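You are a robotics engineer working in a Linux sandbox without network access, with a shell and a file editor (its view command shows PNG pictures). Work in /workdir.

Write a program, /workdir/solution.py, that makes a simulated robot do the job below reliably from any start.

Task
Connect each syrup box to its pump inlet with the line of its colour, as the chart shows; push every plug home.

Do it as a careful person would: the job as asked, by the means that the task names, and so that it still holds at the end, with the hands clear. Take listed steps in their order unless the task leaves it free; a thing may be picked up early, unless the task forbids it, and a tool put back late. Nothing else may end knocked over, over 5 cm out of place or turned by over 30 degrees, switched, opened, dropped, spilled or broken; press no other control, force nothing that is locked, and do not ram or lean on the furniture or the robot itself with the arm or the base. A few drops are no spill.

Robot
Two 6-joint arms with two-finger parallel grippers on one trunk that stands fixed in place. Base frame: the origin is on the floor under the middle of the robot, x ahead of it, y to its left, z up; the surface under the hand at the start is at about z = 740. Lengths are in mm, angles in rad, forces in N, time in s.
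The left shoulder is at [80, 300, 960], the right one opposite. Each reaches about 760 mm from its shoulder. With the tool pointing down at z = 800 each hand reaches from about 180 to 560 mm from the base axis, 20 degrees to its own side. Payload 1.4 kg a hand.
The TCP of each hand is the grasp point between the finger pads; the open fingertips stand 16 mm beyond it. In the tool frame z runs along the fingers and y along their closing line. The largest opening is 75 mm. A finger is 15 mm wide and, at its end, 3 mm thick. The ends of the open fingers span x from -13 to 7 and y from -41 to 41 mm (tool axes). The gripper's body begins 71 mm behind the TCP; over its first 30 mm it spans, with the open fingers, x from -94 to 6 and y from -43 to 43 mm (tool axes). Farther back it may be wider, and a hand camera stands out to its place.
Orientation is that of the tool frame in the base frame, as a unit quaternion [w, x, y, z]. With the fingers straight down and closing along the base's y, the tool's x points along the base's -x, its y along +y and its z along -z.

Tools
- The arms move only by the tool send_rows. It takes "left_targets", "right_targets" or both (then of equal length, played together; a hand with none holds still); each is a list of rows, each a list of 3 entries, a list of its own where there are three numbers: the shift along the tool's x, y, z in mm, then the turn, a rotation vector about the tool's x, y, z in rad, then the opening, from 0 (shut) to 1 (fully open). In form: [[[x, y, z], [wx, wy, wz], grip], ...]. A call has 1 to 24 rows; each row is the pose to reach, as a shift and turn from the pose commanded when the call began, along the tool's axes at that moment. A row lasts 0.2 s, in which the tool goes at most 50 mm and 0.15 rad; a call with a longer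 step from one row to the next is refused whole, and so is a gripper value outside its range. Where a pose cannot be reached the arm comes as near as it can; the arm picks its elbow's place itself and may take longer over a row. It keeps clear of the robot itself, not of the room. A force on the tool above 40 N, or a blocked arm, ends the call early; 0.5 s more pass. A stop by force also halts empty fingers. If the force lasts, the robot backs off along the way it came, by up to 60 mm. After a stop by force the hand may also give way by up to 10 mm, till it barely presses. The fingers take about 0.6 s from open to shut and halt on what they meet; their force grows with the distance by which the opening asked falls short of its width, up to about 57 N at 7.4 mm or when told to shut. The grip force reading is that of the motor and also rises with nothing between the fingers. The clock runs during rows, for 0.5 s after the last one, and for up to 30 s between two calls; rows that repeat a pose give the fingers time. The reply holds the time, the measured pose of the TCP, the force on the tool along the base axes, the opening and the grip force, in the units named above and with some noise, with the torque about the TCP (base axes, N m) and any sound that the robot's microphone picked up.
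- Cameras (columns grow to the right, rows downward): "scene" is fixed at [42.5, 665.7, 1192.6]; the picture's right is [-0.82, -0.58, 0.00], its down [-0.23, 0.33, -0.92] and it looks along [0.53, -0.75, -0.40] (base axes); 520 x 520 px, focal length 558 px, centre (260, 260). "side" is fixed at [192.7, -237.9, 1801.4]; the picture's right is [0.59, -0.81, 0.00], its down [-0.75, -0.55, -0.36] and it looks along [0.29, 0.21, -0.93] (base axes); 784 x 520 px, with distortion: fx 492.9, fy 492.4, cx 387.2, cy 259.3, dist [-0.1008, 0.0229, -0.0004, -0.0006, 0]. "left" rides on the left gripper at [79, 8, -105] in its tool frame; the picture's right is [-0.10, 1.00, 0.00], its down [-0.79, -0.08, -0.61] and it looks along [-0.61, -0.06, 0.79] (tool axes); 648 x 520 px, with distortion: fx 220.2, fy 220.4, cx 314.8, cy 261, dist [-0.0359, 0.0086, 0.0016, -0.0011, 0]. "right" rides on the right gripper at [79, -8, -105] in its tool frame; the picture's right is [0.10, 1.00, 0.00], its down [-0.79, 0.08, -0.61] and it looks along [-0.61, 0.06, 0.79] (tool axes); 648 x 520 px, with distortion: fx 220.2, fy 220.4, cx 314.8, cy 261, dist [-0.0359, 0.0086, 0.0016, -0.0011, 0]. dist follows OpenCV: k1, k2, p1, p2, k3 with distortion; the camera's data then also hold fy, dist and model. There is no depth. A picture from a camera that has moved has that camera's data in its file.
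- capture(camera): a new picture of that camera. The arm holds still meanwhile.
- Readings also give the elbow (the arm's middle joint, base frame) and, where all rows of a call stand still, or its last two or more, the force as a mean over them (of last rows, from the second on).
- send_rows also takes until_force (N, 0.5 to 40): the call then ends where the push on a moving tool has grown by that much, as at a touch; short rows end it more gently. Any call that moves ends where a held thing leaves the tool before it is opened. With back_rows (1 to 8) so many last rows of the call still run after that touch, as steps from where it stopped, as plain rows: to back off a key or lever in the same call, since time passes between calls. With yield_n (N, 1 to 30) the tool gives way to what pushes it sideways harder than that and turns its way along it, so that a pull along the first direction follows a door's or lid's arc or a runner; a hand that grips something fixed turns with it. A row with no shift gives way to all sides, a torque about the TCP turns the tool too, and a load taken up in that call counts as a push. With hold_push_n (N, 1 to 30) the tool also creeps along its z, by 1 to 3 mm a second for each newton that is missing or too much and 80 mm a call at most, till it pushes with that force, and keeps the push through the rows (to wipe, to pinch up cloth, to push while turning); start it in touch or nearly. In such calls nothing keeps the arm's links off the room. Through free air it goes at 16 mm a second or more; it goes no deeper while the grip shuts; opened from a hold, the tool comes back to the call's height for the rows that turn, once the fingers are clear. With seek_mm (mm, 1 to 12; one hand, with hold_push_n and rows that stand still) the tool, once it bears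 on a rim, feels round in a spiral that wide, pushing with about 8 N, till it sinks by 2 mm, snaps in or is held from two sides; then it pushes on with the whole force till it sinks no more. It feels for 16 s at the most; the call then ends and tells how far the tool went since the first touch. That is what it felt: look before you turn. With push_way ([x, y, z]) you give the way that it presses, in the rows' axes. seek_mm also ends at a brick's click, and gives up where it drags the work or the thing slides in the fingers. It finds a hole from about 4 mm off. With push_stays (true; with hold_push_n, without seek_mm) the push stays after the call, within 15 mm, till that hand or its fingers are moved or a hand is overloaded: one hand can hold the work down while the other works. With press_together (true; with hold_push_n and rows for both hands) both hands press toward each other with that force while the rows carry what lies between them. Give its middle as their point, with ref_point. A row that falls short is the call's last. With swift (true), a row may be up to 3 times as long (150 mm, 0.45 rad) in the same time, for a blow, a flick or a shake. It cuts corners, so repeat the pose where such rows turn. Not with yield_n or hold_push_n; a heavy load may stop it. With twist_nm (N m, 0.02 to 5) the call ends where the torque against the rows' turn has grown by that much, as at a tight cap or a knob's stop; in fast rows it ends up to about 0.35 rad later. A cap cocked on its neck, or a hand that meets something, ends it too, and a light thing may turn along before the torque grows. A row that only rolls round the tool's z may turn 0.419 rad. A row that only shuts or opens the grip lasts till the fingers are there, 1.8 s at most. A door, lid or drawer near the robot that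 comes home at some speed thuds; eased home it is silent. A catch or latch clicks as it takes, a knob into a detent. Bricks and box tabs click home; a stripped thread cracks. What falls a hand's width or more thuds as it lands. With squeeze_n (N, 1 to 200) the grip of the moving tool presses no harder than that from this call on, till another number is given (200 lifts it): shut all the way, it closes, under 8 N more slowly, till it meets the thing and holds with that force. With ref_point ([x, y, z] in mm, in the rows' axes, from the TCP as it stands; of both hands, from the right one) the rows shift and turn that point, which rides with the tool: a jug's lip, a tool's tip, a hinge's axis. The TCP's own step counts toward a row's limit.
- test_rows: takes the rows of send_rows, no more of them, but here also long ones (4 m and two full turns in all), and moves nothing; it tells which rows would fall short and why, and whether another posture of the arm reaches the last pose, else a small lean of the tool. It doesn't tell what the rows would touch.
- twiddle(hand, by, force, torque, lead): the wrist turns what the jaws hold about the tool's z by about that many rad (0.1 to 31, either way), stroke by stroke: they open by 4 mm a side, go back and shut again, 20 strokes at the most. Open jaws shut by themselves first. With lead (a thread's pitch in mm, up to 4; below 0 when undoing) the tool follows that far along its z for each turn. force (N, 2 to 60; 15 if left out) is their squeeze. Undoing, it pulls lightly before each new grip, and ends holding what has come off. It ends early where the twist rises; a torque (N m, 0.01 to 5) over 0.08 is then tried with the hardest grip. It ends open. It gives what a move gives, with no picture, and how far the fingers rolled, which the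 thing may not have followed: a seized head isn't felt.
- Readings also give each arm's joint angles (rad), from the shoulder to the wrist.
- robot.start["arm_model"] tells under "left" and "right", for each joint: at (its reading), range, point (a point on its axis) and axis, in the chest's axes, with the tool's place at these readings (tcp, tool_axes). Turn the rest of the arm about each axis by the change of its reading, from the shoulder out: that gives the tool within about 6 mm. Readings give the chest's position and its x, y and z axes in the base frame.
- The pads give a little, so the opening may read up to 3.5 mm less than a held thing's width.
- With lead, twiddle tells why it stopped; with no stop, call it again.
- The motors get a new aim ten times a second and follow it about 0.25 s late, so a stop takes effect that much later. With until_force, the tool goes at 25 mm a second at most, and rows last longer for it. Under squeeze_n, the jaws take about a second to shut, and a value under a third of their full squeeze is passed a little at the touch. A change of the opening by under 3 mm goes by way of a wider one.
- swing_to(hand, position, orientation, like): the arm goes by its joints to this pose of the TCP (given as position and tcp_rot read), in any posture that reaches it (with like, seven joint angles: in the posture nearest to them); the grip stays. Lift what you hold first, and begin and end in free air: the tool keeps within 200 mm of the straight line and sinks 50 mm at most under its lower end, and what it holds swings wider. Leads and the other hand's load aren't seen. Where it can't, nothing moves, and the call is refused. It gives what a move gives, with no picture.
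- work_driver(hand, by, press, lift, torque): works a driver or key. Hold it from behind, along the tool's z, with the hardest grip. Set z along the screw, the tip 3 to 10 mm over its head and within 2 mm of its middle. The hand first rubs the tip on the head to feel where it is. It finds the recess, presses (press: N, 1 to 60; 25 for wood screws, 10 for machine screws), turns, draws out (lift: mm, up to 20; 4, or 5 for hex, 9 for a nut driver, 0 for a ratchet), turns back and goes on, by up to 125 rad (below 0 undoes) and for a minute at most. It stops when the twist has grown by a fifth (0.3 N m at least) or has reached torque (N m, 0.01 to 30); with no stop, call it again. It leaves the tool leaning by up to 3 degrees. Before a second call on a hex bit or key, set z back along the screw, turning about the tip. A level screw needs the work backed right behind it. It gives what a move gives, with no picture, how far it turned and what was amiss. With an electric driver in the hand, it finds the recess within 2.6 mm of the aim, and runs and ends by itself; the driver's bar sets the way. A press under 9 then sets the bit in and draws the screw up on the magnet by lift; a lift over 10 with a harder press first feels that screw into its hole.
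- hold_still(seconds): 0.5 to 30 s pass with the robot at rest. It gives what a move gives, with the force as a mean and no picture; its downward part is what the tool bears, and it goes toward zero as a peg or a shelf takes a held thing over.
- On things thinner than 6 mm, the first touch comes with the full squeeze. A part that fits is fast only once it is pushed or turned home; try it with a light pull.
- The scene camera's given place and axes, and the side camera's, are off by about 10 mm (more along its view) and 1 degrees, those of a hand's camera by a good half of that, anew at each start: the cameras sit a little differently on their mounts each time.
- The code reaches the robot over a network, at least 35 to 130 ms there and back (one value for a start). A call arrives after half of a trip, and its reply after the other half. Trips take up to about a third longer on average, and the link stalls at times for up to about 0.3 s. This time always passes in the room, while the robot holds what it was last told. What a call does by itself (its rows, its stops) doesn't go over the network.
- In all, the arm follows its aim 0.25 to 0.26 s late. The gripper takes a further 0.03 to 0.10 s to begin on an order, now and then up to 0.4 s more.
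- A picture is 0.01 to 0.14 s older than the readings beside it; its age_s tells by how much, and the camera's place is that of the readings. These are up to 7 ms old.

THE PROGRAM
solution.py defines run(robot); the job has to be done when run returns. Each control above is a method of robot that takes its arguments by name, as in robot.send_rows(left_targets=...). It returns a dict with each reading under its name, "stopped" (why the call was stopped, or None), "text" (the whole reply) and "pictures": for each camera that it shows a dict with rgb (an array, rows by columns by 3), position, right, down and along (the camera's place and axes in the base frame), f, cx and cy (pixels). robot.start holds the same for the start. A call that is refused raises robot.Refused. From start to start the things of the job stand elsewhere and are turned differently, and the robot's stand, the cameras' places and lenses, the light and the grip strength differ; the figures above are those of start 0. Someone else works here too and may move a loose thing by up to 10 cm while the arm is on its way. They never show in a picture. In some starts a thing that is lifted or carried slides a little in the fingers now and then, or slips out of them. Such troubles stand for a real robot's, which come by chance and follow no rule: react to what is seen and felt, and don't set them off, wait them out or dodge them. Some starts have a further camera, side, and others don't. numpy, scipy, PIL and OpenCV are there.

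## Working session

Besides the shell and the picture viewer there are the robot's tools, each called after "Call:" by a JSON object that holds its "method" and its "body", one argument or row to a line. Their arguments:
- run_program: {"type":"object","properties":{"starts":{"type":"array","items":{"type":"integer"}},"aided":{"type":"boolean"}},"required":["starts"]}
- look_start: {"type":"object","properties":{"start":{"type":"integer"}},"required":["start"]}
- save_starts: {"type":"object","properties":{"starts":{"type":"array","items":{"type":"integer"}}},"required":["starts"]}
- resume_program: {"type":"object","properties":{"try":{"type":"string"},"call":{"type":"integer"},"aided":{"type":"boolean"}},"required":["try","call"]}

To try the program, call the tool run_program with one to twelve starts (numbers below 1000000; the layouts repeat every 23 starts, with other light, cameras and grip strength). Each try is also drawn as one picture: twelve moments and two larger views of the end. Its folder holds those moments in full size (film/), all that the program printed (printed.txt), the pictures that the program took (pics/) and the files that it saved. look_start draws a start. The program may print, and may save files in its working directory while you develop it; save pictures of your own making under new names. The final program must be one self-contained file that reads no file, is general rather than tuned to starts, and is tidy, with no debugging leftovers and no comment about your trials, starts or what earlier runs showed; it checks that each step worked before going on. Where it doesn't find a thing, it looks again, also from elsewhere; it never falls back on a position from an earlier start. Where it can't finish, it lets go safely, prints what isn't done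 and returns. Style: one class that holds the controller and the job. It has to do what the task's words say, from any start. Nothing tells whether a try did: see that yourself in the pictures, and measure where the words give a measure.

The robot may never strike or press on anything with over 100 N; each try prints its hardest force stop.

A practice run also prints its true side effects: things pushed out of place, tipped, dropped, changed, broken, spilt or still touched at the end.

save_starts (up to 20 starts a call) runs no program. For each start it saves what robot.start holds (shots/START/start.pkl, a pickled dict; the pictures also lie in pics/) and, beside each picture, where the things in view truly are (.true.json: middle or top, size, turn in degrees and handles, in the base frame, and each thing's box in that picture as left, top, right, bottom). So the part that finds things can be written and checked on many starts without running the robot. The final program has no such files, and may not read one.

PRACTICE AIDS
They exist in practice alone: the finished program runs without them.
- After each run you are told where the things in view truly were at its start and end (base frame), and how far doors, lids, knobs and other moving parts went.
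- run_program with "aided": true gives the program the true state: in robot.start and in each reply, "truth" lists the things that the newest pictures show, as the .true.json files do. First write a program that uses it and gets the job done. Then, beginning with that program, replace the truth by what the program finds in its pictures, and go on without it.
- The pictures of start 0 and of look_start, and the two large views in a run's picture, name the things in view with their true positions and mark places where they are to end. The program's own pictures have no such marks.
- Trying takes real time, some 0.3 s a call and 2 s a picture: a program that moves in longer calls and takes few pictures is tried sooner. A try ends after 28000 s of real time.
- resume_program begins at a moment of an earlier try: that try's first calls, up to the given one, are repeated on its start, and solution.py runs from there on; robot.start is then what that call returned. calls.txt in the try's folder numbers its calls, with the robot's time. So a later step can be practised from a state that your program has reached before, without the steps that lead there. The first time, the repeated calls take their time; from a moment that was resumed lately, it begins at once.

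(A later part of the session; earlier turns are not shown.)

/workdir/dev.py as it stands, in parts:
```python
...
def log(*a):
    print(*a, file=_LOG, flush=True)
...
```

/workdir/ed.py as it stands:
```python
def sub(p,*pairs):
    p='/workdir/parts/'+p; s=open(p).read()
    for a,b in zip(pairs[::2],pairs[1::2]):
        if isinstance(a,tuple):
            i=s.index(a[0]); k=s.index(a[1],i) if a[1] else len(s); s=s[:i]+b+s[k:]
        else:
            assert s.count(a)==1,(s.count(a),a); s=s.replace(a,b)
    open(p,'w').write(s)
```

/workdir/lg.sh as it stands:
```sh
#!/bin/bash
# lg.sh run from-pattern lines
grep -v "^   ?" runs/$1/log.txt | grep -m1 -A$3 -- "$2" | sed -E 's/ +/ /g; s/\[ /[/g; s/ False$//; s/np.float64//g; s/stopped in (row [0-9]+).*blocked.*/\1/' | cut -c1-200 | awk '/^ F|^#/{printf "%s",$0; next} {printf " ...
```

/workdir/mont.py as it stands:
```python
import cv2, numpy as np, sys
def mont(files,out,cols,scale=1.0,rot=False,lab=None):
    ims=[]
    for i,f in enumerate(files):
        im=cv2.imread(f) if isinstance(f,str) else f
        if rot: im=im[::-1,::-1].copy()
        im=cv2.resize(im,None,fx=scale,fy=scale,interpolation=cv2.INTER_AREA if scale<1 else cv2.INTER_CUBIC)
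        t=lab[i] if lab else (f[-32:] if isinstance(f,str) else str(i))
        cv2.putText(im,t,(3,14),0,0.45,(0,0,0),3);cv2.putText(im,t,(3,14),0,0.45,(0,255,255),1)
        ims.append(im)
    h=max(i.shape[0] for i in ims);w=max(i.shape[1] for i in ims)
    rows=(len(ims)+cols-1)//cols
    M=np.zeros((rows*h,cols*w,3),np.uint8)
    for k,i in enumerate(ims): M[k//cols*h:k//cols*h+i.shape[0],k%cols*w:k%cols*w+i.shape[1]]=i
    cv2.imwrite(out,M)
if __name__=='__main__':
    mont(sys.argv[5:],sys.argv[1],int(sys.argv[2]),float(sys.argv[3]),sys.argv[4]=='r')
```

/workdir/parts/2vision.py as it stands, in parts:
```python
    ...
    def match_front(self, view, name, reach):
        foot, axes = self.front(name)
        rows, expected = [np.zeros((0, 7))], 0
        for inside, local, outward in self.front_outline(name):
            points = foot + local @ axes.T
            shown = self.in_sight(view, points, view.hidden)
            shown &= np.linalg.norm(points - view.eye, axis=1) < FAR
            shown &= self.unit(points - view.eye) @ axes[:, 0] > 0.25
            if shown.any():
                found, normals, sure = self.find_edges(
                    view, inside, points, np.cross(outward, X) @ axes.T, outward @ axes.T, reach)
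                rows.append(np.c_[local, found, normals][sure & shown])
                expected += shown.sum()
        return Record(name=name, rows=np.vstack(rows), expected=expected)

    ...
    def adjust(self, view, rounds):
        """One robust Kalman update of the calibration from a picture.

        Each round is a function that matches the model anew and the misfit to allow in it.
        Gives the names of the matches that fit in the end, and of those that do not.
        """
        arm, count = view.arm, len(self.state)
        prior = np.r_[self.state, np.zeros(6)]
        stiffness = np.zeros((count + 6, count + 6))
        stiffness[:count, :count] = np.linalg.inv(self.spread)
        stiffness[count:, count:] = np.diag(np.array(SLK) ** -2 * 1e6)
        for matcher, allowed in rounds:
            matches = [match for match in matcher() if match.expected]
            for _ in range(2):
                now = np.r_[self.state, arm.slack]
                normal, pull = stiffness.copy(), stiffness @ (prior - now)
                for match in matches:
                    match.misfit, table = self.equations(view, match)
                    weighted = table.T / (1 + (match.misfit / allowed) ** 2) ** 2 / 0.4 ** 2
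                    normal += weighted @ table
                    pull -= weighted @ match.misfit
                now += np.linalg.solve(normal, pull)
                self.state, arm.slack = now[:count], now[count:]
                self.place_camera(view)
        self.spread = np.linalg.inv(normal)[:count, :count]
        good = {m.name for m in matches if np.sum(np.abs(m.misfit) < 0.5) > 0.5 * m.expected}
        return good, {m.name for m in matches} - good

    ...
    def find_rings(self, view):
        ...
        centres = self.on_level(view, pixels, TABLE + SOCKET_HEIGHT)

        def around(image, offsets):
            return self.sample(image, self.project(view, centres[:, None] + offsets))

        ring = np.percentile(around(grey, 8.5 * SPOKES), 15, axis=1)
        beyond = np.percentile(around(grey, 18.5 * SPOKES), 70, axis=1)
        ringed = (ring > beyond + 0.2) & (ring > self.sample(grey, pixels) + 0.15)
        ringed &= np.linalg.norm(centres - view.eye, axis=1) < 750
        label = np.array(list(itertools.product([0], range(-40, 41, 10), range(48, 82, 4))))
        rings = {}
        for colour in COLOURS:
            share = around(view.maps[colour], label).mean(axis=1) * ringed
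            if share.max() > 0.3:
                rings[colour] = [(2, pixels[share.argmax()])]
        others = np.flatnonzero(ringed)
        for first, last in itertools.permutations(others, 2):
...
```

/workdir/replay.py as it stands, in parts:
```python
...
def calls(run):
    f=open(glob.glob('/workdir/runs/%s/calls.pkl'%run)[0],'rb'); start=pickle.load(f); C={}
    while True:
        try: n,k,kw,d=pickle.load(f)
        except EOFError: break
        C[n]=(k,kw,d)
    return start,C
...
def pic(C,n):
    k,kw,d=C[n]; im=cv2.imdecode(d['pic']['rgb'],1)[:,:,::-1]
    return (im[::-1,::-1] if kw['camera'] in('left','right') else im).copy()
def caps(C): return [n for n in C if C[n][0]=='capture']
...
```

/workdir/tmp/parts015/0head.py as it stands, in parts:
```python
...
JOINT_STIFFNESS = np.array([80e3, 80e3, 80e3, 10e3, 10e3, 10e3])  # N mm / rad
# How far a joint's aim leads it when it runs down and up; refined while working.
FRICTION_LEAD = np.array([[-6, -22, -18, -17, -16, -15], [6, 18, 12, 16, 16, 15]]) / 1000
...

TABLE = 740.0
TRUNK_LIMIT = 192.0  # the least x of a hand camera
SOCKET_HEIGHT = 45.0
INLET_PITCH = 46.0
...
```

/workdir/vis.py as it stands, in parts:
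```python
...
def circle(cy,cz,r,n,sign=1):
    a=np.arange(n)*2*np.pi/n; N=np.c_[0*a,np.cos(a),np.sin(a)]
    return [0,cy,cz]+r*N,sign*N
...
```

```bash
cd /workdir && cat > /tmp/p.py <<'EOF'
from ed import sub
sub('2vision.py','axis=1) < FAR','axis=1) < SIGHT','np.diag(np.array(SLK) ** -2 * 1e6)','np.diag(JOINT_SLACK ** -2)','axis=1) < 750','axis=1) < SIGHT')
sub('0head.py','''# How far a joint's aim''','''JOINT_SLACK = np.array([2.5, 1.5, 2, 4, 4, 4]) / 1000  # their play from picture to picture
# How far a joint's aim''','TABLE = 740.0\n','TABLE = 740.0\nSIGHT = 750.0  # how far a hand camera sees well\n')
EOF
PYTHONPATH=. python3 /tmp/p.py; python3 sm.py '015*'
```

```text
== runs/015_start1 
30 blu>P l 1 40 0.0 L w16.4 |P38 . <stopped in row> <stopped in row> <stopped in row> .15! OK ;
62 yel>P l 1 40 lean10 sk13 o35 0.8 L w0.2 PICK FAILED ;
77 yel>B l 1 40 sk-13 o35 0.4 L w16.2 |P85 <stopped in row> .13! OK ;
106 ora>P l 1 40 0.0 L w16.7 |P114 .3 .3 .3 .3 .3 . .4 .3 <stopped in row> <stopped in row> <stopped in row> <stopped in row> .15! OK ;
180 blu>B l 1 40 0.0 L w16.4 |P189 . .4 .3 .19! OK ; gre>P
248 red>B l 1 40 0.0 L w16.2 |P256 <stopped in row> .13! OK ;
277 gre>B r 1 40 lean20 sk13 o35 1.1 L h17.0 w16.8 |P285 H(0,3,0) . .3 .3 . <stopped in row> .10! OK ;
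318 red>P l 1 40 0.0 L h10.0 w16.3^ INSERT FAILED 326 SD326[402,100,749,0,16] ;
335 yel>P r 1 40 lean10 0.3 L w16.7 |P344(unseen) .3 <stopped in row> .14! OK ;
372 ora>B r 1 40 0.0 L w16.7 |P380 <stopped in row> .15! OK ;
401 red>P l 1 40 0.0 L w16.7 |P409 .3 .3 .3 .3 <stopped in row> <stopped in row> <stopped in row> <stopped in row> .11 pull9 INSERT FAILED 453 ;
458 red>P push_home at 0.8958333333333334 [-8.36 0.47 0.58] <stopped in row> <stopped in row> <stopped in row> ;
480 red>P push_home at 0.8541666666666666 [-7.82 0.15 0.22] <stopped in row> <stopped in row> <stopped in row> ;
502 red>P push_home at 0.7916666666666666 [-7.93 0.37 -0.04] <stopped in row> <stopped in row> <stopped in row> END 773.4 [('red', 'pump')] ;

== runs/015_start10 
32 blu>P r 1 40 0.0 L w16.5 |P41 H(0,6,0) H(0,-3,0) . .3 .3 .3 .3 .3 .3 .3 .3 .18! OK ;
107 blu>B r 1 40 0.0 L w16.4 |P115 <stopped in row> <stopped in row> <stopped in row> .16! OK ;
140 yel>P r 1 40 lean10 0.3 L w16.5 |P148 H(0,3,-3) .4 .4 .4 .4 <stopped in row> .7 pull5 INSERT FAILED 188 ;
193 yel>P push_home at 0.8541666666666666 [-8.77 0.1 0.34] ; ora>P
238 yel>B l 1 40 lean-10 0.3 L w0.0 PICK FAILED ; red>P
278 gre>P r 1 40 0.0 L w16.4 |P287 <stopped in row> .13! OK ;
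308 ora>B r 1 40 0.0 L w16.3 |P316 .4 <stopped in row> .11! OK ;
342 gre>B r 1 40 0.0 L w16.6 |P350 <stopped in row> .13! OK ;
371 yel>B l 1 40 lean-10 sk-13 o35 2.8 L w0.0 PICK FAILED ;
383 red>B l 1 40 lean10 sk-13 o35 0.8 L w16.4 |P391 <stopped in row> <stopped in row> <stopped in row> <stopped in row> <stopped in row> <stopped in row> .27 pull26 INSERT FAILED 417 ;
422 red>B push_home at 0.9583333333333334 [-0.88 -0.71 -1.49] <stopped in row> TUG 440 yellow [460.99 223.39 748.7 ] [448. 152. 740.] [-106.58 -68.38 -0. ] left width 4.1 ;
451 yel>B l 1 40 sk-13 o35 0.4 L w16.4 |P459 H(0,0,3) <stopped in row> .4 <stopped in row> <stopped in row> <stopped in row> <stopped in row> .7 pull-9 |P489 t84 <stopped in row> <stopped in row> <stopped in row> <stopped in row> .7 pull-5 |P512 t83 <stopped in row> <stopped in row> <stopped in row> <stopped in row> .10 pull-4 |P535 t83 <stopped in row> <stopped in row> <stopped in row> <stopped in row> .11 pull0 |P559 t82 <stopped in row> <stopped in row> <stopped in row> .11 pull0 |P582 t81 <stopped in row> <stopped in row> <stopped in row> .12 pull1 |P605 t82 <stopped in row> <stopped in row> <stopped in row> .12 pull-1 |P628 t81 <stopped in row> <stopped in row> <stopped in row> <stopped in row> .11 pull-1 |P652 t81 <stopped in row> <stopped in row> <stopped in row> <stopped in row> .11 pull-1 |P676 t79 <stopped in row> <stopped in row> <stopped in row> .9 pull-7 |P698 t79 <stopped in row> <stopped in row> <stopped in row> .8 pull-6 |P720 t79 H(0,7,-3) <stopped in row> <stopped in row> <stopped in row> .6 pull-9 |P742 t85 H(0,-7,0) INSERT FAILED 743 SD743[406,260,749,90,16] END 1059.0 [('yellow', 'yellow')] ;

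== runs/015_start14 
31 blu>P l 1 40 lean10 sk-13 o35 0.8 L w16.3 |P39(unseen) unseen42 unseen44 H(0,0,-3) INSERT FAILED 45 SD45[16] ;
53 blu>B r 1 40 0.0 L w16.6 |P61(unseen) unseen64 unseen66 H(0,0,-3) INSERT FAILED 67 SD67[16] ;
75 yel>P r 1 40 lean10 0.3 L w16.5 |P83(unseen) unseen86 unseen88 INSERT FAILED 89 SD89[511,-420,749,-75,16] ;
98 yel>P r 1 40 0.0 L w0.0 PICK FAILED ;
110 blu>P l 1 40 0.0 L w16.8 |P118 t101 H(12,8,0) . . . . INSERT FAILED 128 SD128[432,-20,749,-45,16] ;
137 red>P r 1 40 0.0 L w16.8 |P145 . .17! OK ;
166 yel>B l 1 40 lean-10 sk-13 o35 0.8 L w16.0 |P174(unseen) unseen177 unseen179 INSERT FAILED 180 SD180[509,260,749,60,16] ;
189 ora>P l 1 40 lean10 0.3 L w16.5 |P197(unseen) unseen200 unseen202 INSERT FAILED 203 SD203[390,320,749,90,16] ;
212 yel>P r 1 40 lean10 0.3 L w16.1 |P220 <stopped in row> .12! OK ;
241 ora>P l 1 40 0.0 L w16.5 |P249(unseen) unseen252 unseen254 INSERT FAILED 255 SD255[390,320,749,90,16] ;
264 ora>B r 1 40 sk13 o35 0.4 L w16.6 |P272 <stopped in row> .12! OK ;
293 gre>B r 1 40 sk13 o35 0.4 L w16.5 |P301 <stopped in row> .27! OK ;
324 blu>B r 1 40 lean-20 sk13 o35 1.1 L L L PICK FAILED ;
335 yel>B l 1 40 lean-10 sk-13 o35 0.8 L w16.5 |P343(unseen) H(6,-2,0) unseen346 unseen348 INSERT FAILED 349 SD349[491,380,749,90,16] ;
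358 yel>B l 1 40 lean-10 0.3 L w16.4 |P366(unseen) unseen369 unseen371 INSERT FAILED 372 SD372[491,380,749,75,16] ;
381 gre>P r 1 40 0.0 L L h11.0 w14.7^ |P392 H(0,5,0) H(0,-4,1) .3 .3 .3 .3 <stopped in row> <stopped in row> .11 pull9 INSERT FAILED 434 ;
439 gre>P push_home at 0.8125 [-5.74 0.63 0.49] <stopped in row> <stopped in row> ;
459 yel>B l 1 40 0.0 L w16.3 |P467(unseen) unseen470 unseen472 INSERT FAILED 473 SD473[492,360,749,75,16] END 809.7 [('red', 'red'), ('yellow', 'yellow'), ('blue', 'blue'), ('blue', 'pump'), ('orange', 'pump')] ;

== runs/015_start15 
30 gre>P l 1 40 0.0 L h11.0 w16.4^ |P38 H(0,0,-2) <stopped in row> .13! OK ;
61 blu>B l 1 40 0.0 L w16.8 |P70 H(0,4,0) H(0,-5,2) . .4 .3 .3 .3 .4 .16 pull4 INSERT FAILED 120 ;
125 blu>B push_home at 0.8958333333333334 [-4.12 0.6 -3. ] ;
136 blu>B push_home at 0.8125 [-7.83 0.48 -4.14] ;
147 ora>P l 1 40 lean-20 0.7 L w16.7 |P155 <stopped in row> .13! OK ;
176 yel>P r 1 40 lean20 sk13 o35 1.1 L w16.6 |P185 H(0,-3,0) .3 <stopped in row> .13! OK ;
213 red>P l 1 40 0.0 L h10.0 w16.5^ |P222 <stopped in row> .13! OK ;
244 gre>B r 1 40 0.0 L w16.6 |P252 <stopped in row> <stopped in row> <stopped in row> <stopped in row> <stopped in row> .29! OK ;
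279 yel>B l 1 10 sk-13 o35 relay 3.7 L w16.6 SD285[431,240,749,90,16] ;
294 yel>B l 1 40 lean-10 sk-26 o39 1.2 L w16.7 |P302 H(2,5,0) H(6,-7,2) . <stopped in row> <stopped in row> <stopped in row> .11 pull10 INSERT FAILED 326 ;
331 yel>B push_home at 0.9583333333333334 [-0.4 -0.12 -0.83] <stopped in row> ;
349 blu>P l 1 40 0.0 L <stopped in row> w21.6 w16.6^ |P361 .3 . <stopped in row> .11! OK ;
388 red>B l 1 40 0.0 L <stopped in row> w16.2 |P397 <stopped in row> .12! OK TUG 418 orange [ 490.8 -222.5 749.02] [422. -74. 740.] [-121.24 63.42 -0. ] left <#423 ~ left hand out of reach, approached as far as the arm > width 3.2 ;
431 ora>B r 1 40 0.0 L w16.5 |P439 <stopped in row> .12! OK ;
460 blu>B l 1 40 0.0 L h10.0 w16.5^ |P469 t80 H(4,3,0) .3 .3 .3 .3 .3 .3 .3 .21! OK END 788.9 [] ;

== runs/015_start16 
 <#13 ~ the left wrist leant on something, up to 5 N> ;
31 blu>P l 1 40 0.0 L w16.4 |P39 <stopped in row> .13! OK ; gre>P
88 yel>P r 1 40 lean10 sk13 o35 0.8 L w16.1 |P97 H(0,-3,0) .23! OK ;
119 ora>P l 1 40 0.0 L w16.4 |P127 <stopped in row> .14! OK ;
149 blu>B r 1 40 0.0 L w16.4 |P157 H(0,-4,0) . .18! OK ;
178 gre>B r 1 40 0.0 L w16.4 |P186 <stopped in row> <stopped in row> .13! OK ;
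210 red>B l 1 40 0.0 L h10.0 w16.5^ |P218 <stopped in row> .13! OK ;
239 red>P l 1 40 0.0 L h10.0 w16.4^ INSERT FAILED 247 SD247[430,120,749,30,16] ;
256 yel>B l 1 40 lean-10 sk26 o39 1.2 L w16.8 |P264 . . <stopped in row> .14! OK ;
287 red>P l 1 40 0.0 L w16.3 |P295 <stopped in row> .15! OK ;
317 ora>B l 1 25 lean10 relay 3.8 L-none(320) PICK FAILED ;
325 ora>B r -1 25 relay 4.0 L w12.6 PICK FAILED TUG 337 orange [422.6 -80.5 748.86] [448. -24. 740.] [15.72 63.2 -0. ] right width 4.6 ;
348 ora>B l 1 10 relay 3.8 L w16.6 SD355[389,-100,749,-60,16] ;
364 ora>B r 1 40 sk26 o39 0.9 L w16.8 |P372 t84 . .2 .2 .3 .3 .2 .3 .2 .2 .3 .2 .2 .3 .3 INSERT FAILED 454 SD454[16] ;
462 ora>B r 1 40 0.0 L w16.5 |P470 <stopped in row> .13! OK END 728.4 [] ;

== runs/015_start19 
31 blu>P l 1 40 sk-13 o35 0.4 L w16.5 |P39 H(6,0,0) . .17! OK ;
60 blu>B r 1 40 0.0 L w16.6 |P68 <stopped in row> <stopped in row> .14! OK ;
91 red>P r 1 40 lean10 0.3 L w16.4 |P100 . .3 .3 .3 .18! OK ;
136 ora>P l 1 40 lean-10 0.3 L w16.5 |P144 <stopped in row> .14! OK ;
166 yel>P r 1 40 lean10 0.3 L w16.3 |P174 H(4,-5,2) . .3 .3 .3 .3 .3 H(6,-3,0) . .3 .3 .3 .3 .4 H(6,-2,0) . .3 .3 .3 INSERT FAILED 258 SD258[483,-380,749,-90,16] ;
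267 yel>B l 1 40 sk-13 o35 0.4 L w16.5 |P275 <stopped in row> .15! OK ;
297 gre>P l 1 40 0.0 L w16.5 |P306 . .20! OK ;
327 gre>B r 1 40 0.0 L w16.2 |P335 <stopped in row> .12! OK ;
356 yel>P r 1 40 lean10 0.3 L w16.3 |P364 . . .18! OK ;
386 ora>B r 1 40 lean10 sk13 o35 0.8 L w16.4 |P394 H(0,-4,0) <stopped in row> <stopped in row> .15! OK ;
418 red>B r 1 25 relay 3.5 L h10.0 w16.2^ SD425[443,120,749,75,16] ;
434 red>B l 1 40 sk-26 o39 0.9 L h16.0 w16.6 |P442 H(0,-3,0) . <stopped in row> .13! OK END 730.5 [] ;

== runs/015_start2 
30 blu>P l 1 40 sk-13 o35 0.4 L w16.9 |P38 . <stopped in row> .12! OK ;
60 blu>B r 1 40 0.0 L w16.6 |P68 .3 <stopped in row> .15! OK ;
94 gre>P r 1 40 0.0 L PICK FAILED ; ora>P
130 yel>P r 1 40 lean10 sk13 o35 0.8 L w16.3 |P138 H(0,5,0) . .14 pull6 INSERT FAILED 158 ;
163 yel>P push_home at 0.7916666666666666 [-6.21 -0.09 0.26] ;
181 red>P r 1 40 0.0 L w16.3 |P190 . .18! OK ;
211 gre>B r 1 40 0.0 L w16.5 |P219 <stopped in row> <stopped in row> <stopped in row> <stopped in row> .25! OK ;
244 gre>P r 1 40 0.0 L w16.5 |P253 .3 .3 .3 .3 .3 .3 .3 .3 .2 .2 .3 .3 .3 INSERT FAILED 334 SD334[421,-180,749,-75,16] ;
343 yel>B l 1 40 sk-26 o39 0.9 L w16.5 |P351 .3 . <stopped in row> .11! OK ; gre>P
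407 ora>B r 1 40 lean10 0.3 L w16.3 |P415 <stopped in row> .12! OK ;
436 red>B l 1 10 sk-13 o35 relay 3.7 L w16.8 SD442[441,160,749,75,16] ;
451 red>B l 1 40 sk-26 o39 0.9 L w16.5 INSERT FAILED 458 SD458[441,160,749,75,16] ;
467 red>B l 1 40 0.0 L w16.4 |P475 .3 <stopped in row> .12! OK END 748.1 [] ;

== runs/015_start5  blu>P
59 blu>B r 1 40 0.0 L w16.6 |P67 . <stopped in row> .12! OK ; red>P
118 yel>P r 1 40 lean10 0.3 L w16.1 |P126 H(6,0,0) . .18! OK ; gre>P
176 ora>P l 1 40 0.0 L w16.4 |P184 <stopped in row> .13! OK ;
205 gre>B r 1 40 0.0 L <stopped in row> PICK FAILED ;
216 ora>B r 1 40 0.0 L w16.3 |P224 . <stopped in row> <stopped in row> .13! OK ;
248 yel>B l 1 40 sk-26 o39 0.9 L w16.7 |P256 <stopped in row> <stopped in row> <stopped in row> <stopped in row> .14! OK ;
281 red>B r 1 25 relay 3.5 L h14.0 w16.2^ SD288[370,120,749,75,16] ;
297 red>B l 1 40 sk-26 o39 0.9 L w16.7 |P305 t79 H(0,4,0) <stopped in row> <stopped in row> <stopped in row> <stopped in row> <stopped in row> .33 pull32 INSERT FAILED 331 ;
336 red>B push_home at 0.8541666666666666 [-4.37 -1.52 -2.29] <stopped in row> <stopped in row> <stopped in row> <stopped in row> ;
359 red>B push_home at 0.9166666666666666 [-0.95 -0.61 -1.91] <stopped in row> ;
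377 gre>B r 1 40 2.0 L <stopped in row> PICK FAILED TUG 388 green [ 338.24 -352.56 748.82] [ 298. -324. 740.] [ 2.32 39.88 0. ] right width 3.7 ;
399 gre>B r 1 40 0.0 L <stopped in row> w22.7 w16.5^ |P411 <stopped in row> .13! OK END 632.8 [] ;

== runs/015_start6 
30 blu>P r 1 40 0.0 L w16.4 |P39 .4 .4 .4 .21! OK ;
74 gre>B r 1 40 sk13 o35 0.4 L w16.9 |P82 <stopped in row> <stopped in row> <stopped in row> .12! OK ;
105 gre>P r 1 40 0.0 L w16.7 |P114 <stopped in row> .14! OK ; yel>P
163 ora>P l 1 40 0.0 L w16.3 |P171 <stopped in row> .13! OK ;
193 blu>B r 1 40 lean-10 0.3 L w16.6 |P201 <stopped in row> .15! OK ;
222 red>P r 1 40 0.0 L h10.0 w16.6^ |P232 t96 H(0,7,0) . <stopped in row> .7 pull4 INSERT FAILED 253 ;
258 red>P push_home at 1.0 [-8.47 0.15 -0.05] <stopped in row> <stopped in row> <stopped in row> ;
280 red>P push_home at 0.9583333333333334 [-6.99 0.79 0.77] <stopped in row> ;
298 yel>B l 1 40 lean-10 0.3 L w16.5 |P306 <stopped in row> .15! OK ;
328 red>B l 1 40 lean10 sk-26 o39 1.2 L w16.3 |P336 . <stopped in row> <stopped in row> <stopped in row> .13! OK ;
360 ora>B r 1 40 lean10 0.3 L w16.3 |P368 <stopped in row> .2 <stopped in row> <stopped in row> <stopped in row> <stopped in row> .12! OK END 594.0 [] ;

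== runs/015_start7 
31 gre>P l 1 40 0.0 L w16.2 |P39 . .17! OK ;
60 blu>P l 1 40 0.0 L w16.3 |P68 . .3 <stopped in row> <stopped in row> .14! OK ;
97 yel>P l 1 40 lean10 sk13 o35 0.8 L h20.0 w16.3 |P106 H(6,-3,0) . . . .3 .3 .17! OK ; blu>B
168 red>P l 1 40 0.0 L w16.7 |P178 <stopped in row> .12! OK ;
199 ora>P l 1 40 0.0 L w16.4 |P207 <stopped in row> <stopped in row> <stopped in row> .12! OK ;
230 yel>B l 1 40 lean-10 0.3 L w16.4 |P238 <stopped in row> <stopped in row> <stopped in row> .8 pull7 INSERT FAILED 260 ;
265 yel>B push_home at 0.8958333333333334 [-6.94 0.24 0.39] <stopped in row> ;
283 red>B l 1 40 0.0 L w16.0 |P292 <stopped in row> .14! OK ;
313 gre>B r 1 40 0.0 L w16.3 |P321 . <stopped in row> .12! OK ;
343 ora>B r 1 40 sk26 o39 0.9 L w16.2 |P351 .2 .3 .3 .3 .3 .3 .3 .3 .3 .3 .3 .3 .3 INSERT FAILED 432 SD432[405,-200,749,-75,16] ;
441 ora>B r 1 40 0.0 L h20.0 w16.6 |P449 H(0,-4,0) H(6,-2,0) .3 <stopped in row> .13! OK END 694.2 [] ;

== runs/015_start8  blu>P
62 gre>P r 1 40 0.0 L w16.5 |P71 .3 .3 <stopped in row> .14! OK ;
102 yel>P r 1 40 lean10 0.3 L w16.5 |P110 H(0,6,0) .19! OK ;
130 ora>B r 1 40 lean10 0.3 L w16.3 |P138 <stopped in row> <stopped in row> <stopped in row> <stopped in row> .14! OK ;
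163 blu>B r 1 40 0.0 L w16.6 |P171 <stopped in row> <stopped in row> <stopped in row> <stopped in row> .11 pull10 INSERT FAILED 193 ;
198 blu>B push_home at 0.8125 [ 0.54 0.67 -1.72] <stopped in row> ; red>P ora>P
275 yel>B l 1 40 lean-10 0.3 L w16.7 INSERT FAILED 282 SD282[431,200,749,75,16] ;
291 gre>B r 1 40 0.0 L w16.5 |P299 <stopped in row> <stopped in row> .27! OK ;
322 yel>B l 1 40 0.0 L w16.5 INSERT FAILED 329 SD329[418,200,749,75,16] ;
338 red>B r 1 25 relay 3.5 L w16.2 SD345[358,200,749,75,16] ;
354 red>B l 1 40 lean10 0.3 L w16.7 |P362 .3 .2 .2 .2 .3 H(0,0,6) <stopped in row> .9 pull-19 |P412 t78 H(-6,2,0) INSERT FAILED 413 SD413[378,240,749,75,16] ;
422 red>B l 1 40 0.0 L w16.4 |P430 .2 <stopped in row> .14! OK ;
456 yel>B l 1 40 sk-13 o35 0.4 L h20.0 w16.7 |P464 H(2,-5,0) <stopped in row> .14! OK END 755.7 [] ;

== runs/015_start9 
31 blu>P l 1 40 sk-13 o35 0.4 L w16.5 |P39 . <stopped in row> .13! OK ;
61 blu>B r 1 40 0.0 L w16.6 |P69 <stopped in row> <stopped in row> .13! OK ; gre>P
119 red>P r 1 40 lean10 0.3 L w16.0 |P128 . .18! OK ;
149 yel>P r 1 40 0.0 L w16.1 |P157 . .17! OK ;
178 gre>B r 1 40 0.0 L w16.2 |P186 <stopped in row> .12! OK ;
207 yel>B l 1 40 lean-10 sk-13 o35 0.8 L w16.5 |P215 . .3 .3 .3 <stopped in row> .13! OK ;
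252 ora>P l 1 40 lean-10 0.3 L w16.3 |P260 <stopped in row> .15! OK ;
282 red>B r 1 25 relay 3.5 L w16.7 SD289[412,180,749,75,16] ;
297 ora>B r 1 40 lean20 sk26 o39 1.5 L w16.6 |P305 <stopped in row> <stopped in row> <stopped in row> <stopped in row> .11 pull10 INSERT FAILED 328 ;
333 ora>B push_home at 0.9375 [-2.15 1.23 -1.05] <stopped in row> <stopped in row> ;
354 ora>B push_home at 0.9375 [ 0.51 0.2 -0.28] ;
370 red>B r 1 25 relay 3.5 L w16.5 SD377[392,180,749,75,16] ;
386 red>B l 1 40 sk-13 o35 0.4 L w16.4 |P394 <stopped in row> .13! OK END 621.4 [] ;
```

```bash
cd /workdir && ./lg.sh 015_start2 "HANDLE 244" 40; ./lg.sh 015_start7 "HANDLE 343" 30; ./lg.sh 015_start16 "HANDLE 364" 30; ./lg.sh 015_start19 "HANDLE 166" 30; python3 replay.py 015_start2 253 300 crop
```

```text
HANDLE 244 368.3 green pump ('right', 1, 40) lean0 sk0 o33 direct 0.0
 look_for 247 [(array([-0.49, -1. , -0.43]), 93, (1.33), (0.83))]
 clasp 250 ('right', 1, 40) lean0 sk0 o33 direct 0.0 -3.0 [-0.83 -3.13 3.35] width 16.5
 present 253 True [552.13 11.67 -0. ] held [-7.98 0. 16.42] 40.2 true-est [-9. 0.17 -0.98] yaw -80.0/1.8 tilt 91/89.4
 hold 253 [0. 0.3 -0.75] 0.0 0.32
 gap 11 256 True [-12.43 8.82 3.19]
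 gap 5 258 True [-7.62 7.29 0.91]
 hold 258 [0. 0. 0.] -0.25 0.5
 peck 259 [0. 1.6] [1.47 -9.67 -3.81] F 3.0 [0.81 -10.27 -2.99] [-4.5, 0.9, 1.3] F 6.5 [2.14 -10.83 -2.49] [-9.3, 1.7, 3.3] F 10.0 [3.13 -11.32 -2.1 ] [-11.2, 2.6, 3.2]
 peck 264 [0. -0.6] [0.26 -10.03 -6.36] F 3.0 [0.51 -10.12 -5.66] [-3.6, 0.4, 0.5] F 6.5 [1.93 -10.93 -5.37] [-7.4, 3.2, 3.5] F 10.0 [2.66 -10.97 -4.87] [-11.5, 2.7, 2.3]
 peck 269 [2. 1.6] [-0.12 -8.2 -4.01] F 3.0 [0.51 -8.05 -3.55] [-3.2, 2.2, 1.0] F 6.5 [1.73 -9.01 -3.11] [-7.5, 2.0, 3.3] F 10.0 [3.04 -9.21 -2.93] [-11.4, 3.5, 2.9]
 peck 274 [-2. 1.6] [0.16 -13.05 -4.17] F 3.0 [0.51 -13.18 -3.82] [-4.5, 0.7, 0.7] F 6.5 [1.84 -13.84 -3.93] [-7.1, 3.1, 2.5] F 10.0 [2.86 -14.25 -3.5 ] [-11.2, 3.2, 2.6]
 peck 279 [0. 4.6] [-0.03 -10.98 -1.64] F 3.0 [0.71 -11.04 -0.86] [-3.2, 0.6, 0.7] F 6.5 [1.75 -11.85 -0.95] [-6.5, 2.8, 3.4] F 10.0 [2.86 -12.11 -0.82] [-11.0, 3.6, 2.8]
 gap 11 286 True [-9.84 -12.6 -0.83]
 gap 5 288 True [-5.92 -4.29 0.39]
 hold 288 [0. 0.3 0. ] 0.0 0.8
 peck 289 [1.8 -1.4] [0.29 -0.46 -5.03] F 3.0 [0.79 -0.43 -4.57] [-2.6, -0.5, 1.3] F 6.5 [1.6 -0.79 -4.24] [-6.8, 0.6, 0.2] F 10.0 [2.81 -1.26 -3.55] [-9.9, 0.8, 0.9]
 peck 294 [-1.8 -1.4] [0.04 -3.62 -4.79] F 3.0 [0.71 -3.46 -4.09] [-4.0, -0.1, 1.2] F 6.5 [1.43 -3.74 -3.66] [-7.4, 0.0, 1.5] F 10.0 [2.74 -4.19 -3.07] [-11.8, 0.4, 0.5]
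 peck 299 [2. 4.6] [0.88 0.15 1.28] F 3.0 [0.3 -0.09 2.3 ] [-4.0, -0.8, -0.2]

HANDLE 343 509.4 orange orange ('right', 1, 40) lean0 sk26 o39 direct 0.9
 look_for 345 [(array([0.89, 0.41, -0.11]), -99, (1.07), (0.56))]
 clasp 348 ('right', 1, 40) lean0 sk26 o39 direct 0.9 -3.0 [-2.09 4.05 5.15] width 16.2
 present 351 True [497.09 -157.52 0.01] held [-7.72 -0. 15.71] 40.0 true-est [5.32 -2.14 -2.92] yaw -90.0/-0.4 tilt 90/90.9
 hold 351 [0. 0.3 1.75] 0.0 0.38
 gap 11 354 True [-14.72 -4.07 -1.12]
 gap 5 356 True [-8.23 -4.14 -0.69]
 hold 356 [0. 0.6 0.25] 0.0 0.67
 peck 357 [0. 1.6] [-6.66 -3.76 -6.88] F 3.0 [0.48 -3.57 -7.93] [-3.5, 0.8, 0.5] F 6.5 [1.15 -3.81 -7.62] [-6.9, -0.3, 0.4] F 10.0 [2.28 -3.89 -7.01] [-9.8, -0.1, 1.5]
 peck 362 [0. -0.6] [-0.65 -2.29 -5.61] F 3.0 [0.92 -2.6 -4.82] [-4.2, 0.1, 0.6] F 6.5 [1.74 -3.14 -4.41] [-7.3, -0.1, -1.1] F 10.0 [2.84 -3.24 -3.68] [-12.1, -0.5, 0.1]
 peck 367 [2. 1.6] [0.19 -2.36 -3.17] F 3.0 [0.51 -2.37 -2.48] [-3.3, 0.0, -0.6] F 6.5 [1.74 -3.2 -1.77] [-7.8, -1.1, -0.9] F 10.0 [2.66 -3.3 -1.02] [-11.9, -0.3, 0.6]
 peck 372 [-2. 1.6] [-0.01 -2.83 -2.76] F 3.0 [0.73 -3.22 -1.91] [-3.1, 0.9, -0.5] F 6.5 [1.64 -3.47 -1.2 ] [-7.2, -0.7, -0.8] F 10.0 [2.65 -3.66 -0.66] [-11.2, -1.2, 0.2]
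 peck 377 [0. 4.6] [0.08 -2.33 -0.06] F 3.0 [0.61 -2.78 0.47] [-3.4, -0.4, -0.1] F 6.5 [1.54 -3.22 1.42] [-6.7, -1.9, -0.9] F 10.0 [2.56 -3.36 2.33] [-11.0, -0.4, -0.6]
 gap 11 384 True [-10.08 -0.96 3.23]
 gap 5 386 True [-6.05 -1.06 0.92]
 hold 386 [0. 0. -2.5] 1.25 0.59

HANDLE 364 556.3 orange orange ('right', 1, 40) lean0 sk26 o39 direct 0.9
 look_for 366 [(array([-0.74, -2.67, -0.32]), -90, (1.27), (0.65))]
 clasp 369 ('right', 1, 40) lean0 sk26 o39 direct 0.9 -3.0 [-8.54 -3.24 3.36] width 16.8
 present 372 True [550.4 -191.61 0.02] held [-14.76 -0. 21.46] 39.2 true-est [-5.8 -19.12 1.69] yaw 84.0/1.8 tilt 84/92.0
 hold 372 [0. 0.3 3. ] 0.0 0.57
 gap 11 375 True [-15.93 5.33 -0.94]
 gap 5 377 True [-5.93 2.28 0.73]
 hold 377 [4. 0.6 -0.75] -2.25 0.89
 peck 378 [0. 1.6] [3.51 2.56 -0.01]
 peck 379 [0. 1.6] [0.43 0.92 -3.92] F 3.0 [0.49 1.05 -3.35] [-2.6, 0.8, -0.2] F 6.5 [1.31 0.49 -2.75] [-7.7, 1.9, 1.1] F 10.0 [2.41 0.24 -2.06] [-10.1, 0.8, 0.6]
 peck 384 [0. -0.6] [0.21 0.74 -5.17] F 3.0 [0.5 0.68 -4.61] [-3.7, 0.9, 0.9] F 6.5 [1.21 0.48 -4.14] [-7.3, 0.6, 0.9] F 10.0 [2.3 0.39 -3.41] [-10.9, 1.1, 0.7]
 peck 389 [2. 1.6] [-0.24 3.08 -2.75] F 3.0 [0.6 3.14 -2.04] [-3.0, 1.0, -0.4] F 6.5 [1.81 2.77 -1.71] [-8.2, 1.4, 1.6] F 10.0 [2.62 2.31 -1.04] [-11.8, 1.2, 1.1]
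 peck 394 [-2. 1.6] [0.06 -1.14 -2.84] F 3.0 [0.4 -0.99 -1.93] [-2.7, 0.8, -0.3] F 6.5 [1.5 -1.35 -1.44] [-6.6, 0.7, 1.1] F 10.0 [2.51 -1.54 -0.75] [-9.8, 0.8, 0.0]
 peck 399 [0. 4.6] [0.06 1. -0.87] F 3.0 [0.5 1.14 -0.24] [-1.6, 0.2, 0.4] F 6.5 [1.41 0.59 0.43] [-7.3, 1.0, 0.3] F 10.0 [2.31 0.43 0.88] [-10.5, 1.2, 0.7]
 gap 11 406 True [-12.68 0.24 0.61]
 gap 5 408 True [-6.5 1.47 -0.21]

HANDLE 166 258.3 yellow pump ('right', 1, 40) lean10 sk0 o33 direct 0.3
 look_for 168 [(array([1.57, 0.16, -0.58]), -77, (1.34), (0.75))]
 clasp 171 ('right', 1, 40) lean20 sk0 o33 direct 0.7 -3.0 [2.41 2.31 5.64] width 16.3
 present 174 True [560.63 -0.19 -0.03] held [-3.95 -0. 16.12] 40.7 true-est [-13.58 11.49 -3.61] yaw 89.0/-2.1 tilt 89/89.8
 hold 174 [0. 0.9 1. ] 0.0 0.29
 gap 11 177 True [-9.27 -1.42 3.21]
 gap 5 179 True [-3.59 0.44 1.04]
 hold 179 [4. 0. -5.] 2.0 0.56
 peck 180 [0. 1.6] [3.62 0.84 1.29]
 peck 181 [0. 1.6] [0.58 1.91 -0.55] F 3.0 [0.63 1.5 0.34] [-3.3, -0.9, 1.1] F 6.5 [1.66 0.92 0.56] [-7.3, -0.4, -0.1] F 10.0 [3.2 0.67 1.33] [-9.6, 0.3, -0.3]
 peck 186 [0. -0.6] [0. 1.48 -1.67] F 3.0 [0.6 1.1 -0.87] [-3.9, 0.5, 0.9] F 6.5 [1.85 0.92 -0.36] [-6.1, 0.5, 2.1] F 10.0 [3.1 0.35 -0.08] [-10.1, 0.8, 2.0]
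 peck 191 [2. 1.6] [-0.06 3.51 -0.7 ] F 3.0 [0.73 3.29 0.01] [-4.3, 0.0, 0.3] F 6.5 [1.85 2.79 0.58] [-6.4, -0.6, 0.7] F 10.0 [3. 2.34 1.09] [-9.0, 0.0, 0.7]
 peck 196 [-2. 1.6] [-0.18 -1.26 -4.25] F 3.0 [0.82 -1.52 -3.83] [-1.9, 1.2, 1.6] F 6.5 [1.75 -2.05 -3.42] [-5.5, -0.6, 0.9] F 10.0 [3. -2.5 -2.75] [-10.6, 0.4, 1.5]
 peck 201 [0. 4.6] [0.51 0.39 2.46] F 3.0 [0.54 0.36 3.03] [-3.7, 0.2, 0.6] F 6.5 [1.87 -0.24 3.52] [-7.5, -0.3, 1.1] F 10.0 [2.93 -0.85 4.34] [-8.7, -0.1, 1.2]
 gap 11 208 True [-12.86 0.56 2.82]
 gap 5 210 True [-3.89 -0.41 1.16]
```

View /workdir/tmp/a.jpg

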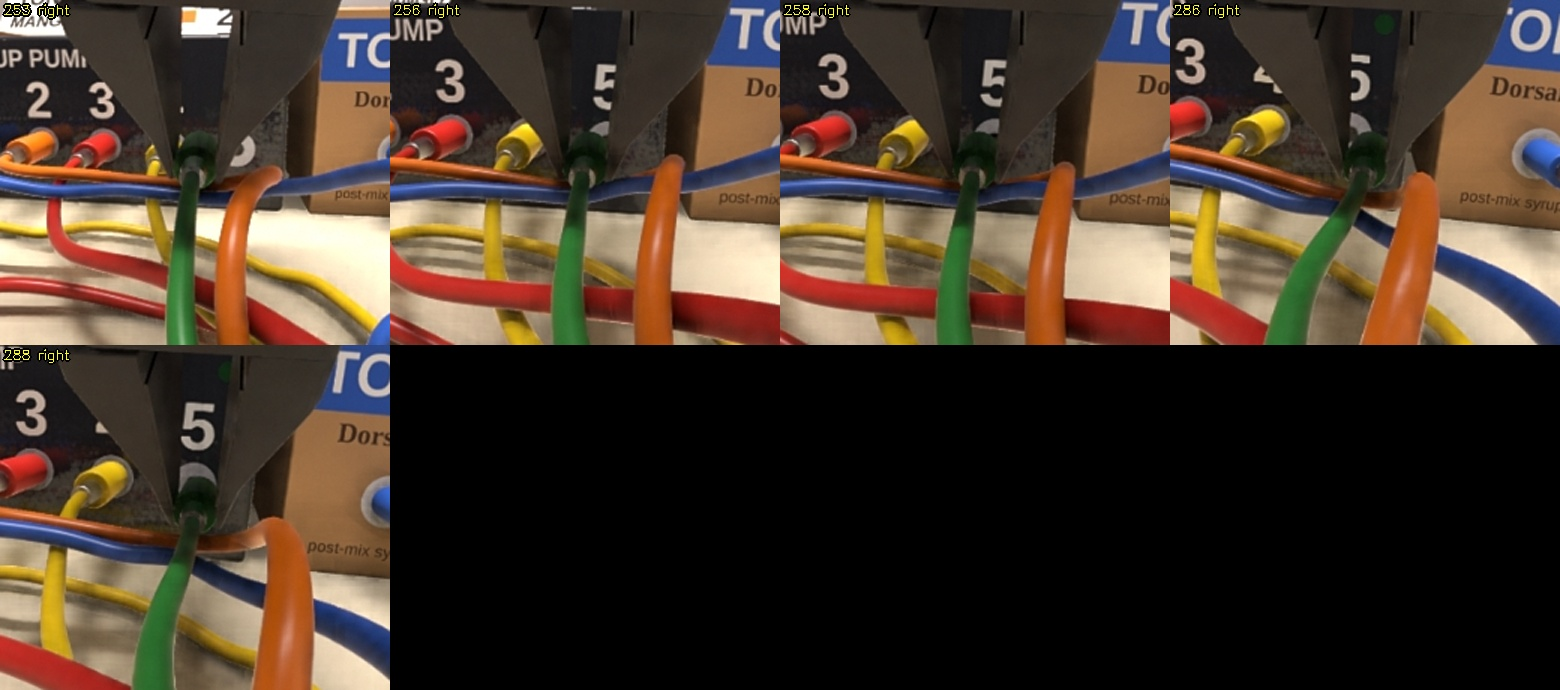

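```bash
cd /workdir && cat > t_peck.py <<'EOF'
import sys,re,glob,numpy as np
np.set_printoptions(precision=1,suppress=True,linewidth=200)
def nums(s): return [float(x) for x in re.findall(r'-?\d+\.?\d*(?:e[-+]\d+)?',s)]
R=[]
for pat in sys.argv[1:]:
 for run in sorted(glob.glob('runs/'+pat)):
    cur=None
    for l in open(run+'/log.txt'):
        t=l.split()
        if not t: continue
        if t[0]=='HANDLE': h=(run[5:],t[1],t[3],t[4],t[5][2:3]); k=0; cur=None
        elif t[0]=='peck': n=nums(l); pk=n; cur=None
        elif t[0]=='F' and 'pk' in globals() and h[4] in 'lr':
            n=nums(l)
            if cur is None: cur=dict(h=h,k=k,aim=pk[1:3],at=pk[3:6],F=[],snap=False); R.append(cur); k+=1
            cur['F'].append(n); cur['snap']|=t[-1]=='True'
for r in R: r['hit']=r['snap'] or max(f[1] for f in r['F'])>5.5
if __name__=='__main__':
  for kind in ('pump','box'):
   for arm in 'lr':
    S=[r for r in R if (r['h'][3]=='pump')==(kind=='pump') and r['h'][4]==arm]
    H=np.array([r['at'][1:] for r in S if r['hit']]); print(kind,arm,len(S),len(H),H.mean(0),H.std(0),'first',np.mean([r['hit'] for r in S if r['k']==0]))
  import cv2
  im=np.full((700,1400,3),255,'u1')
  for i,kind in enumerate(('pump','box')):
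    for g in range(-10,11,2):
        cv2.line(im,(350+700*i+g*30,0),(350+700*i+g*30,700),(200,200,200) if g else (0,0,0)); cv2.line(im,(700*i+30,350+g*30),(700*i+670,350+g*30),(200,200,200) if g else (0,0,0))
    for r in R:
        if (r['h'][3]=='pump')==(kind=='pump'):
            cv2.circle(im,(int(350+700*i-30*r['at'][1]),int(350-30*r['at'][2])),5,(0,160,0) if r['hit'] else (0,0,255),-1 if r['k']==0 else 1)
  cv2.imwrite('tmp/a.jpg',im)
EOF
python3 t_peck.py '015*'
```

```text
pump l 45 30 [ 0.2 -0. ] [0.5 0.6] first 0.8333333333333334
pump r 80 28 [0.2 0.3] [0.7 1.3] first 0.6666666666666666
box l 63 38 [ 3.7 -0.6] [5.  2.3] first 0.6923076923076923
box r 65 33 [ 0.4 -0.3] [0.6 0.8] first 0.8
```

View /workdir/tmp/a.jpg

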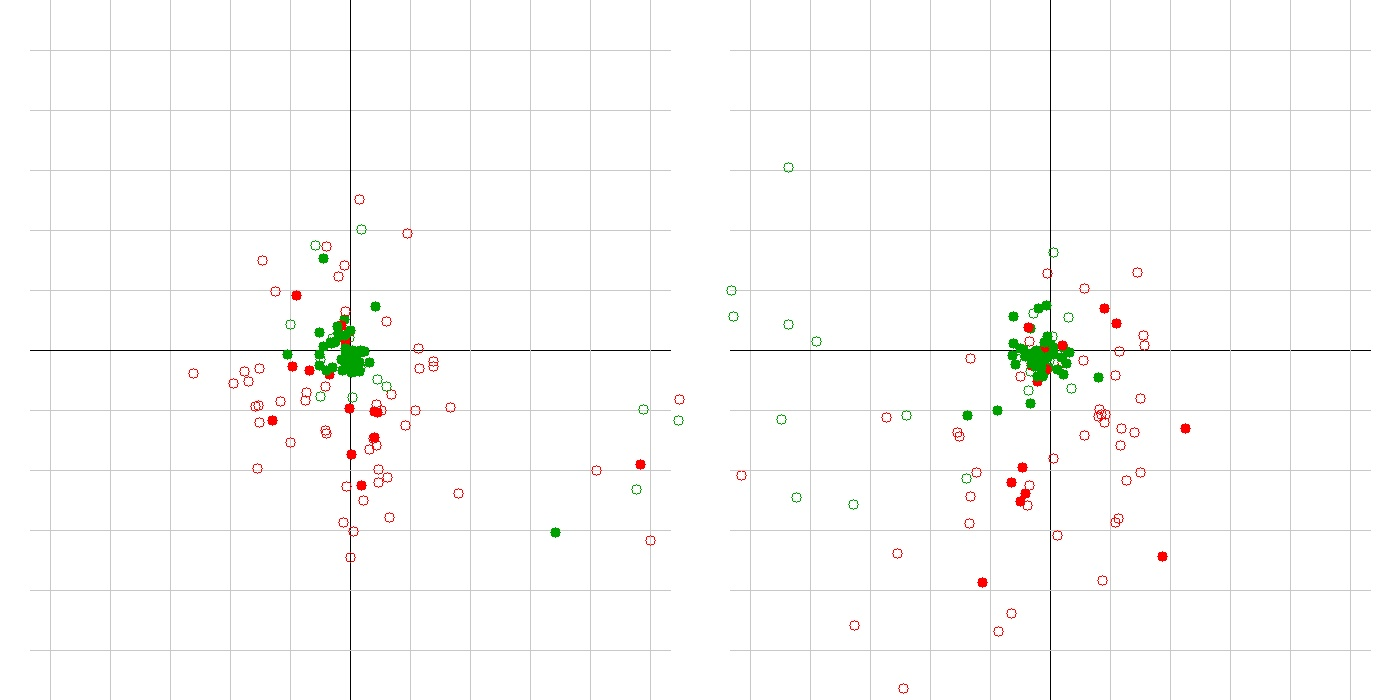

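```bash
cd /workdir && ./lg.sh 015_start10 "HANDLE 451" 42; ./lg.sh 015_start8 "HANDLE 354" 42 | cut -c1-150
```

```text
HANDLE 451 662.8 yellow yellow ('left', 1, 40) lean0 sk-13 o35 direct 0.4
 look_for 453 [(array([1.25, 2.65, -0.42]), 87, (1.38), (0.83))]
 clasp 456 ('left', 1, 40) lean-10 sk-13 o35 direct 0.8 -3.0 [-0.6 0.93 3.64] width 16.4
 present 459 True [502.94 146.39 -0.03] held [-6.77 -0. 17.87] 40.3 true-est [-6.54 11.24 0.03] yaw 95.0/0.9 tilt 89/91.2
 hold 459 [0. 0.9 -1.75] 0.0 0.31
 gap 11 462 True [-21.54 21.07 -5.54]
 gap 5 464 True [-15.64 18.61 -6.73]
 hold 464 [0. 0.9 0.25] 3.5 0.46
 peck 465 [0. 1.6] [-5.96 16.5 -6.09] F 3.0 [4.7 14.72 -5.54] [-1.3, 2.9, -1.2] F 3.0 [5.5 16.34 -7.55] [-2.6, 1.8, 1.0] F 6.5 [7.15 18.87 -7.03] [-6.7, 1.2, 1.4]#469 STOPPED row 2 F 10.0 [3.67 21.76 -9.08] [-0.7, 0.3, -0.8]
 peck 472 [0. -0.6] [-1.63 13.8 -4.64] F 3.0 [4.27 13.69 -2.83] [-0.3, 5.4, -0.9] F 3.0 [6.89 15.39 -3.15] [-5.3, 2.3, 0.8] F 6.5 [8.77 19. -2.45] [-7.3, 1.1, -1.0] F 10.0 [10. 19.18 -1.74] [-10.9, 1.9, -2.1]#477 STOPPED row 2 F 13.5 [4.35 22.08 -5.16] [-0.6, 0.7, 0.5]#479 STOPPED row 7 F 17.0 [5.27 22.69 -4.65] [0.1, 0.3, 0.4]#481 STOPPED row 8 F 20.5 [6.25 22.45 -3.76] [-0.7, -0.5, -0.6]#483 STOPPED row 10 F 24.0 [6.51 22.33 -3.21] [-0.7, 0.5, -0.2] F -2.5 [-9.52 19.37 -15.41] [2.0, -1.7, -1.1]
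 present 489 True [503.53 146.31 -0.03] held [-11.6 0.52 24.37] 33.6 true-est [-13. 10.2 1.49] yaw 122.0/0.5 tilt 84/89.9
 hold 489 [0. -0.3 -0.5] 0.0 0.35
 gap 11 492 True [-11.38 11.66 0.25]
 gap 5 494 True [-7.72 12.19 -0.28]
 hold 494 [0. 0.3 0.25] 0.75 0.5
 peck 495 [2. 1.6] [-0.43 13.56 -1.97] F 3.0 [3.46 13.59 -0.08] [-3.0, 4.7, -0.4] F 6.5 [9.65 18.49 2.82] [-6.9, 2.0, -0.5] F 6.5 [10.44 19.65 1.84] [-10.6, 1.9, 1.4] F 10.0 [11.56 20.16 2.03] [-14.7, 2.0, 0.4]#500 STOPPED row 2 F 13.5 [6.05 22.59 -1.21] [-1.3, 0.7, -0.3]#502 STOPPED row 7 F 17.0 [7.1 23.15 -0.58] [-0.4, 1.3, -0.5]#504 STOPPED row 8

HANDLE 354 567.3 red red ('left', 1, 40) lean10 sk0 o33 direct 0.3
 look_for 356 [(array([-0.48, 1.58, -0.72]), 81, (1.47), (1.0))]
 clasp 359 ('left', 1, 40) lean10 sk0 o33 direct 0.3 -3.0 [5.57 -3.07 2.32] width 16.7
 present 362 True [493.58 303.28 0.04] held [-1.32 0. 14.14] 41.6 true-est [-0.13 -15.51 1.04] yaw -83.0/1.2 tilt 88/91.4
 hold 362 [0. 0. -0.5] 0.0 0.44
 gap 11 365 True [-10.06 11.51 -4.14]
 gap 5 367 True [-6.22 5.06 -5.54]
 hold 367 [0. 0.3 0.25] -1.0 0.58
 peck 368 [0. 1.6] [1.76 2.24 -7.75] F 3.0 [1.49 4.18 -5.82] [-4.2, -2.0, -0.6] F 6.5 [2.41 4.61 -5.86] [-10.4, -2.0, 3.6] F 10.0 [3.24 5.02 -5.36] [-
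 peck 373 [0. -0.6] [0.69 4.9 -11.28] F 3.0 [0.86 5.91 -10.36] [-1.5, -2.0, 0.0] F 6.5 [1.48 6.46 -10.1 ] [-8.7, -2.6, 3.3] F 10.0 [2.34 6.51 -9.33] [
 peck 378 [2. 1.6] [0.07 6.51 -9.18] F 3.0 [0.83 7.33 -8.38] [-2.9, -1.0, -0.5] F 6.5 [1.49 7.73 -8.11] [-9.5, -2.7, 5.0] F 10.0 [2.41 7.86 -7.66] [-1
 peck 383 [-2. 1.6] [0.02 1.72 -9.38] F 3.0 [0.75 2.44 -8.54] [-3.8, -1.2, 0.4] F 6.5 [1.58 2.96 -8.86] [-9.2, -2.8, 3.1] F 10.0 [2.43 3.11 -8.39] [-1
 peck 388 [0. 4.6] [-0.11 5.08 -6.79] F 3.0 [0.83 5.95 -6.05] [-3.4, -2.4, -0.2] F 6.5 [1.79 6.46 -5.78] [-9.4, -2.7, 4.2] F 10.0 [2.61 7. -5.5 ] [-14
 gap 11 395 True [-12.52 4.77 -6.86]
 gap 5 397 True [-9.12 3.54 -7.98]
 hold 397 [0. 0. -0.25] 6.5 0.65
 peck 398 [1.8 -1.4] [-13.23 2.79 -4.27] F 3.0 [2.1 2.8 -8.97] [-3.8, -3.6, 3.1] F 6.5 [7.67 4.75 -6.52] [-9.2, -0.7, 1.4] F 6.5 [7.77 4.95 -6.72] [-1
 present 412 True [493.59 303.72 0.03] held [-9.78 -0.79 22.34] 31.3 true-est [-11.25 -14.66 3.55] yaw -43.0/1.0 tilt 78/91.6
```

```bash
cd /workdir && cat > /tmp/v.py <<'EOF'
from replay import *
ims=[];lab=[]
for run,ns in (('015_start10',(448,450,459,464)),('015_start8',(351,353,362,367)),('015_start7',(340,342,351,356))):
    s,C=calls(run); cs=caps(C)
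    for n in ns:
        n=min(cs,key=lambda m:abs(m-n)); ims.append(pic(C,n)); lab.append(run[4:]+' %d'%n)
mont(ims,'tmp/a.jpg',4,0.72,lab=lab)
EOF
PYTHONPATH=. python3 /tmp/v.py
```

```text
Traceback (most recent call last):
  File "/tmp/v.py", line 1, in <module>
    from replay import *
  File "/workdir/replay.py", line 1, in <module>
    import pickle, numpy as np, cv2, glob, types, sys
ModuleNotFoundError: No module named 'cv2'
```

```bash
cd /workdir && echo $PYTHONPATH; cp /tmp/v.py v_.py && python3 v_.py
```

```text
(no output)
```

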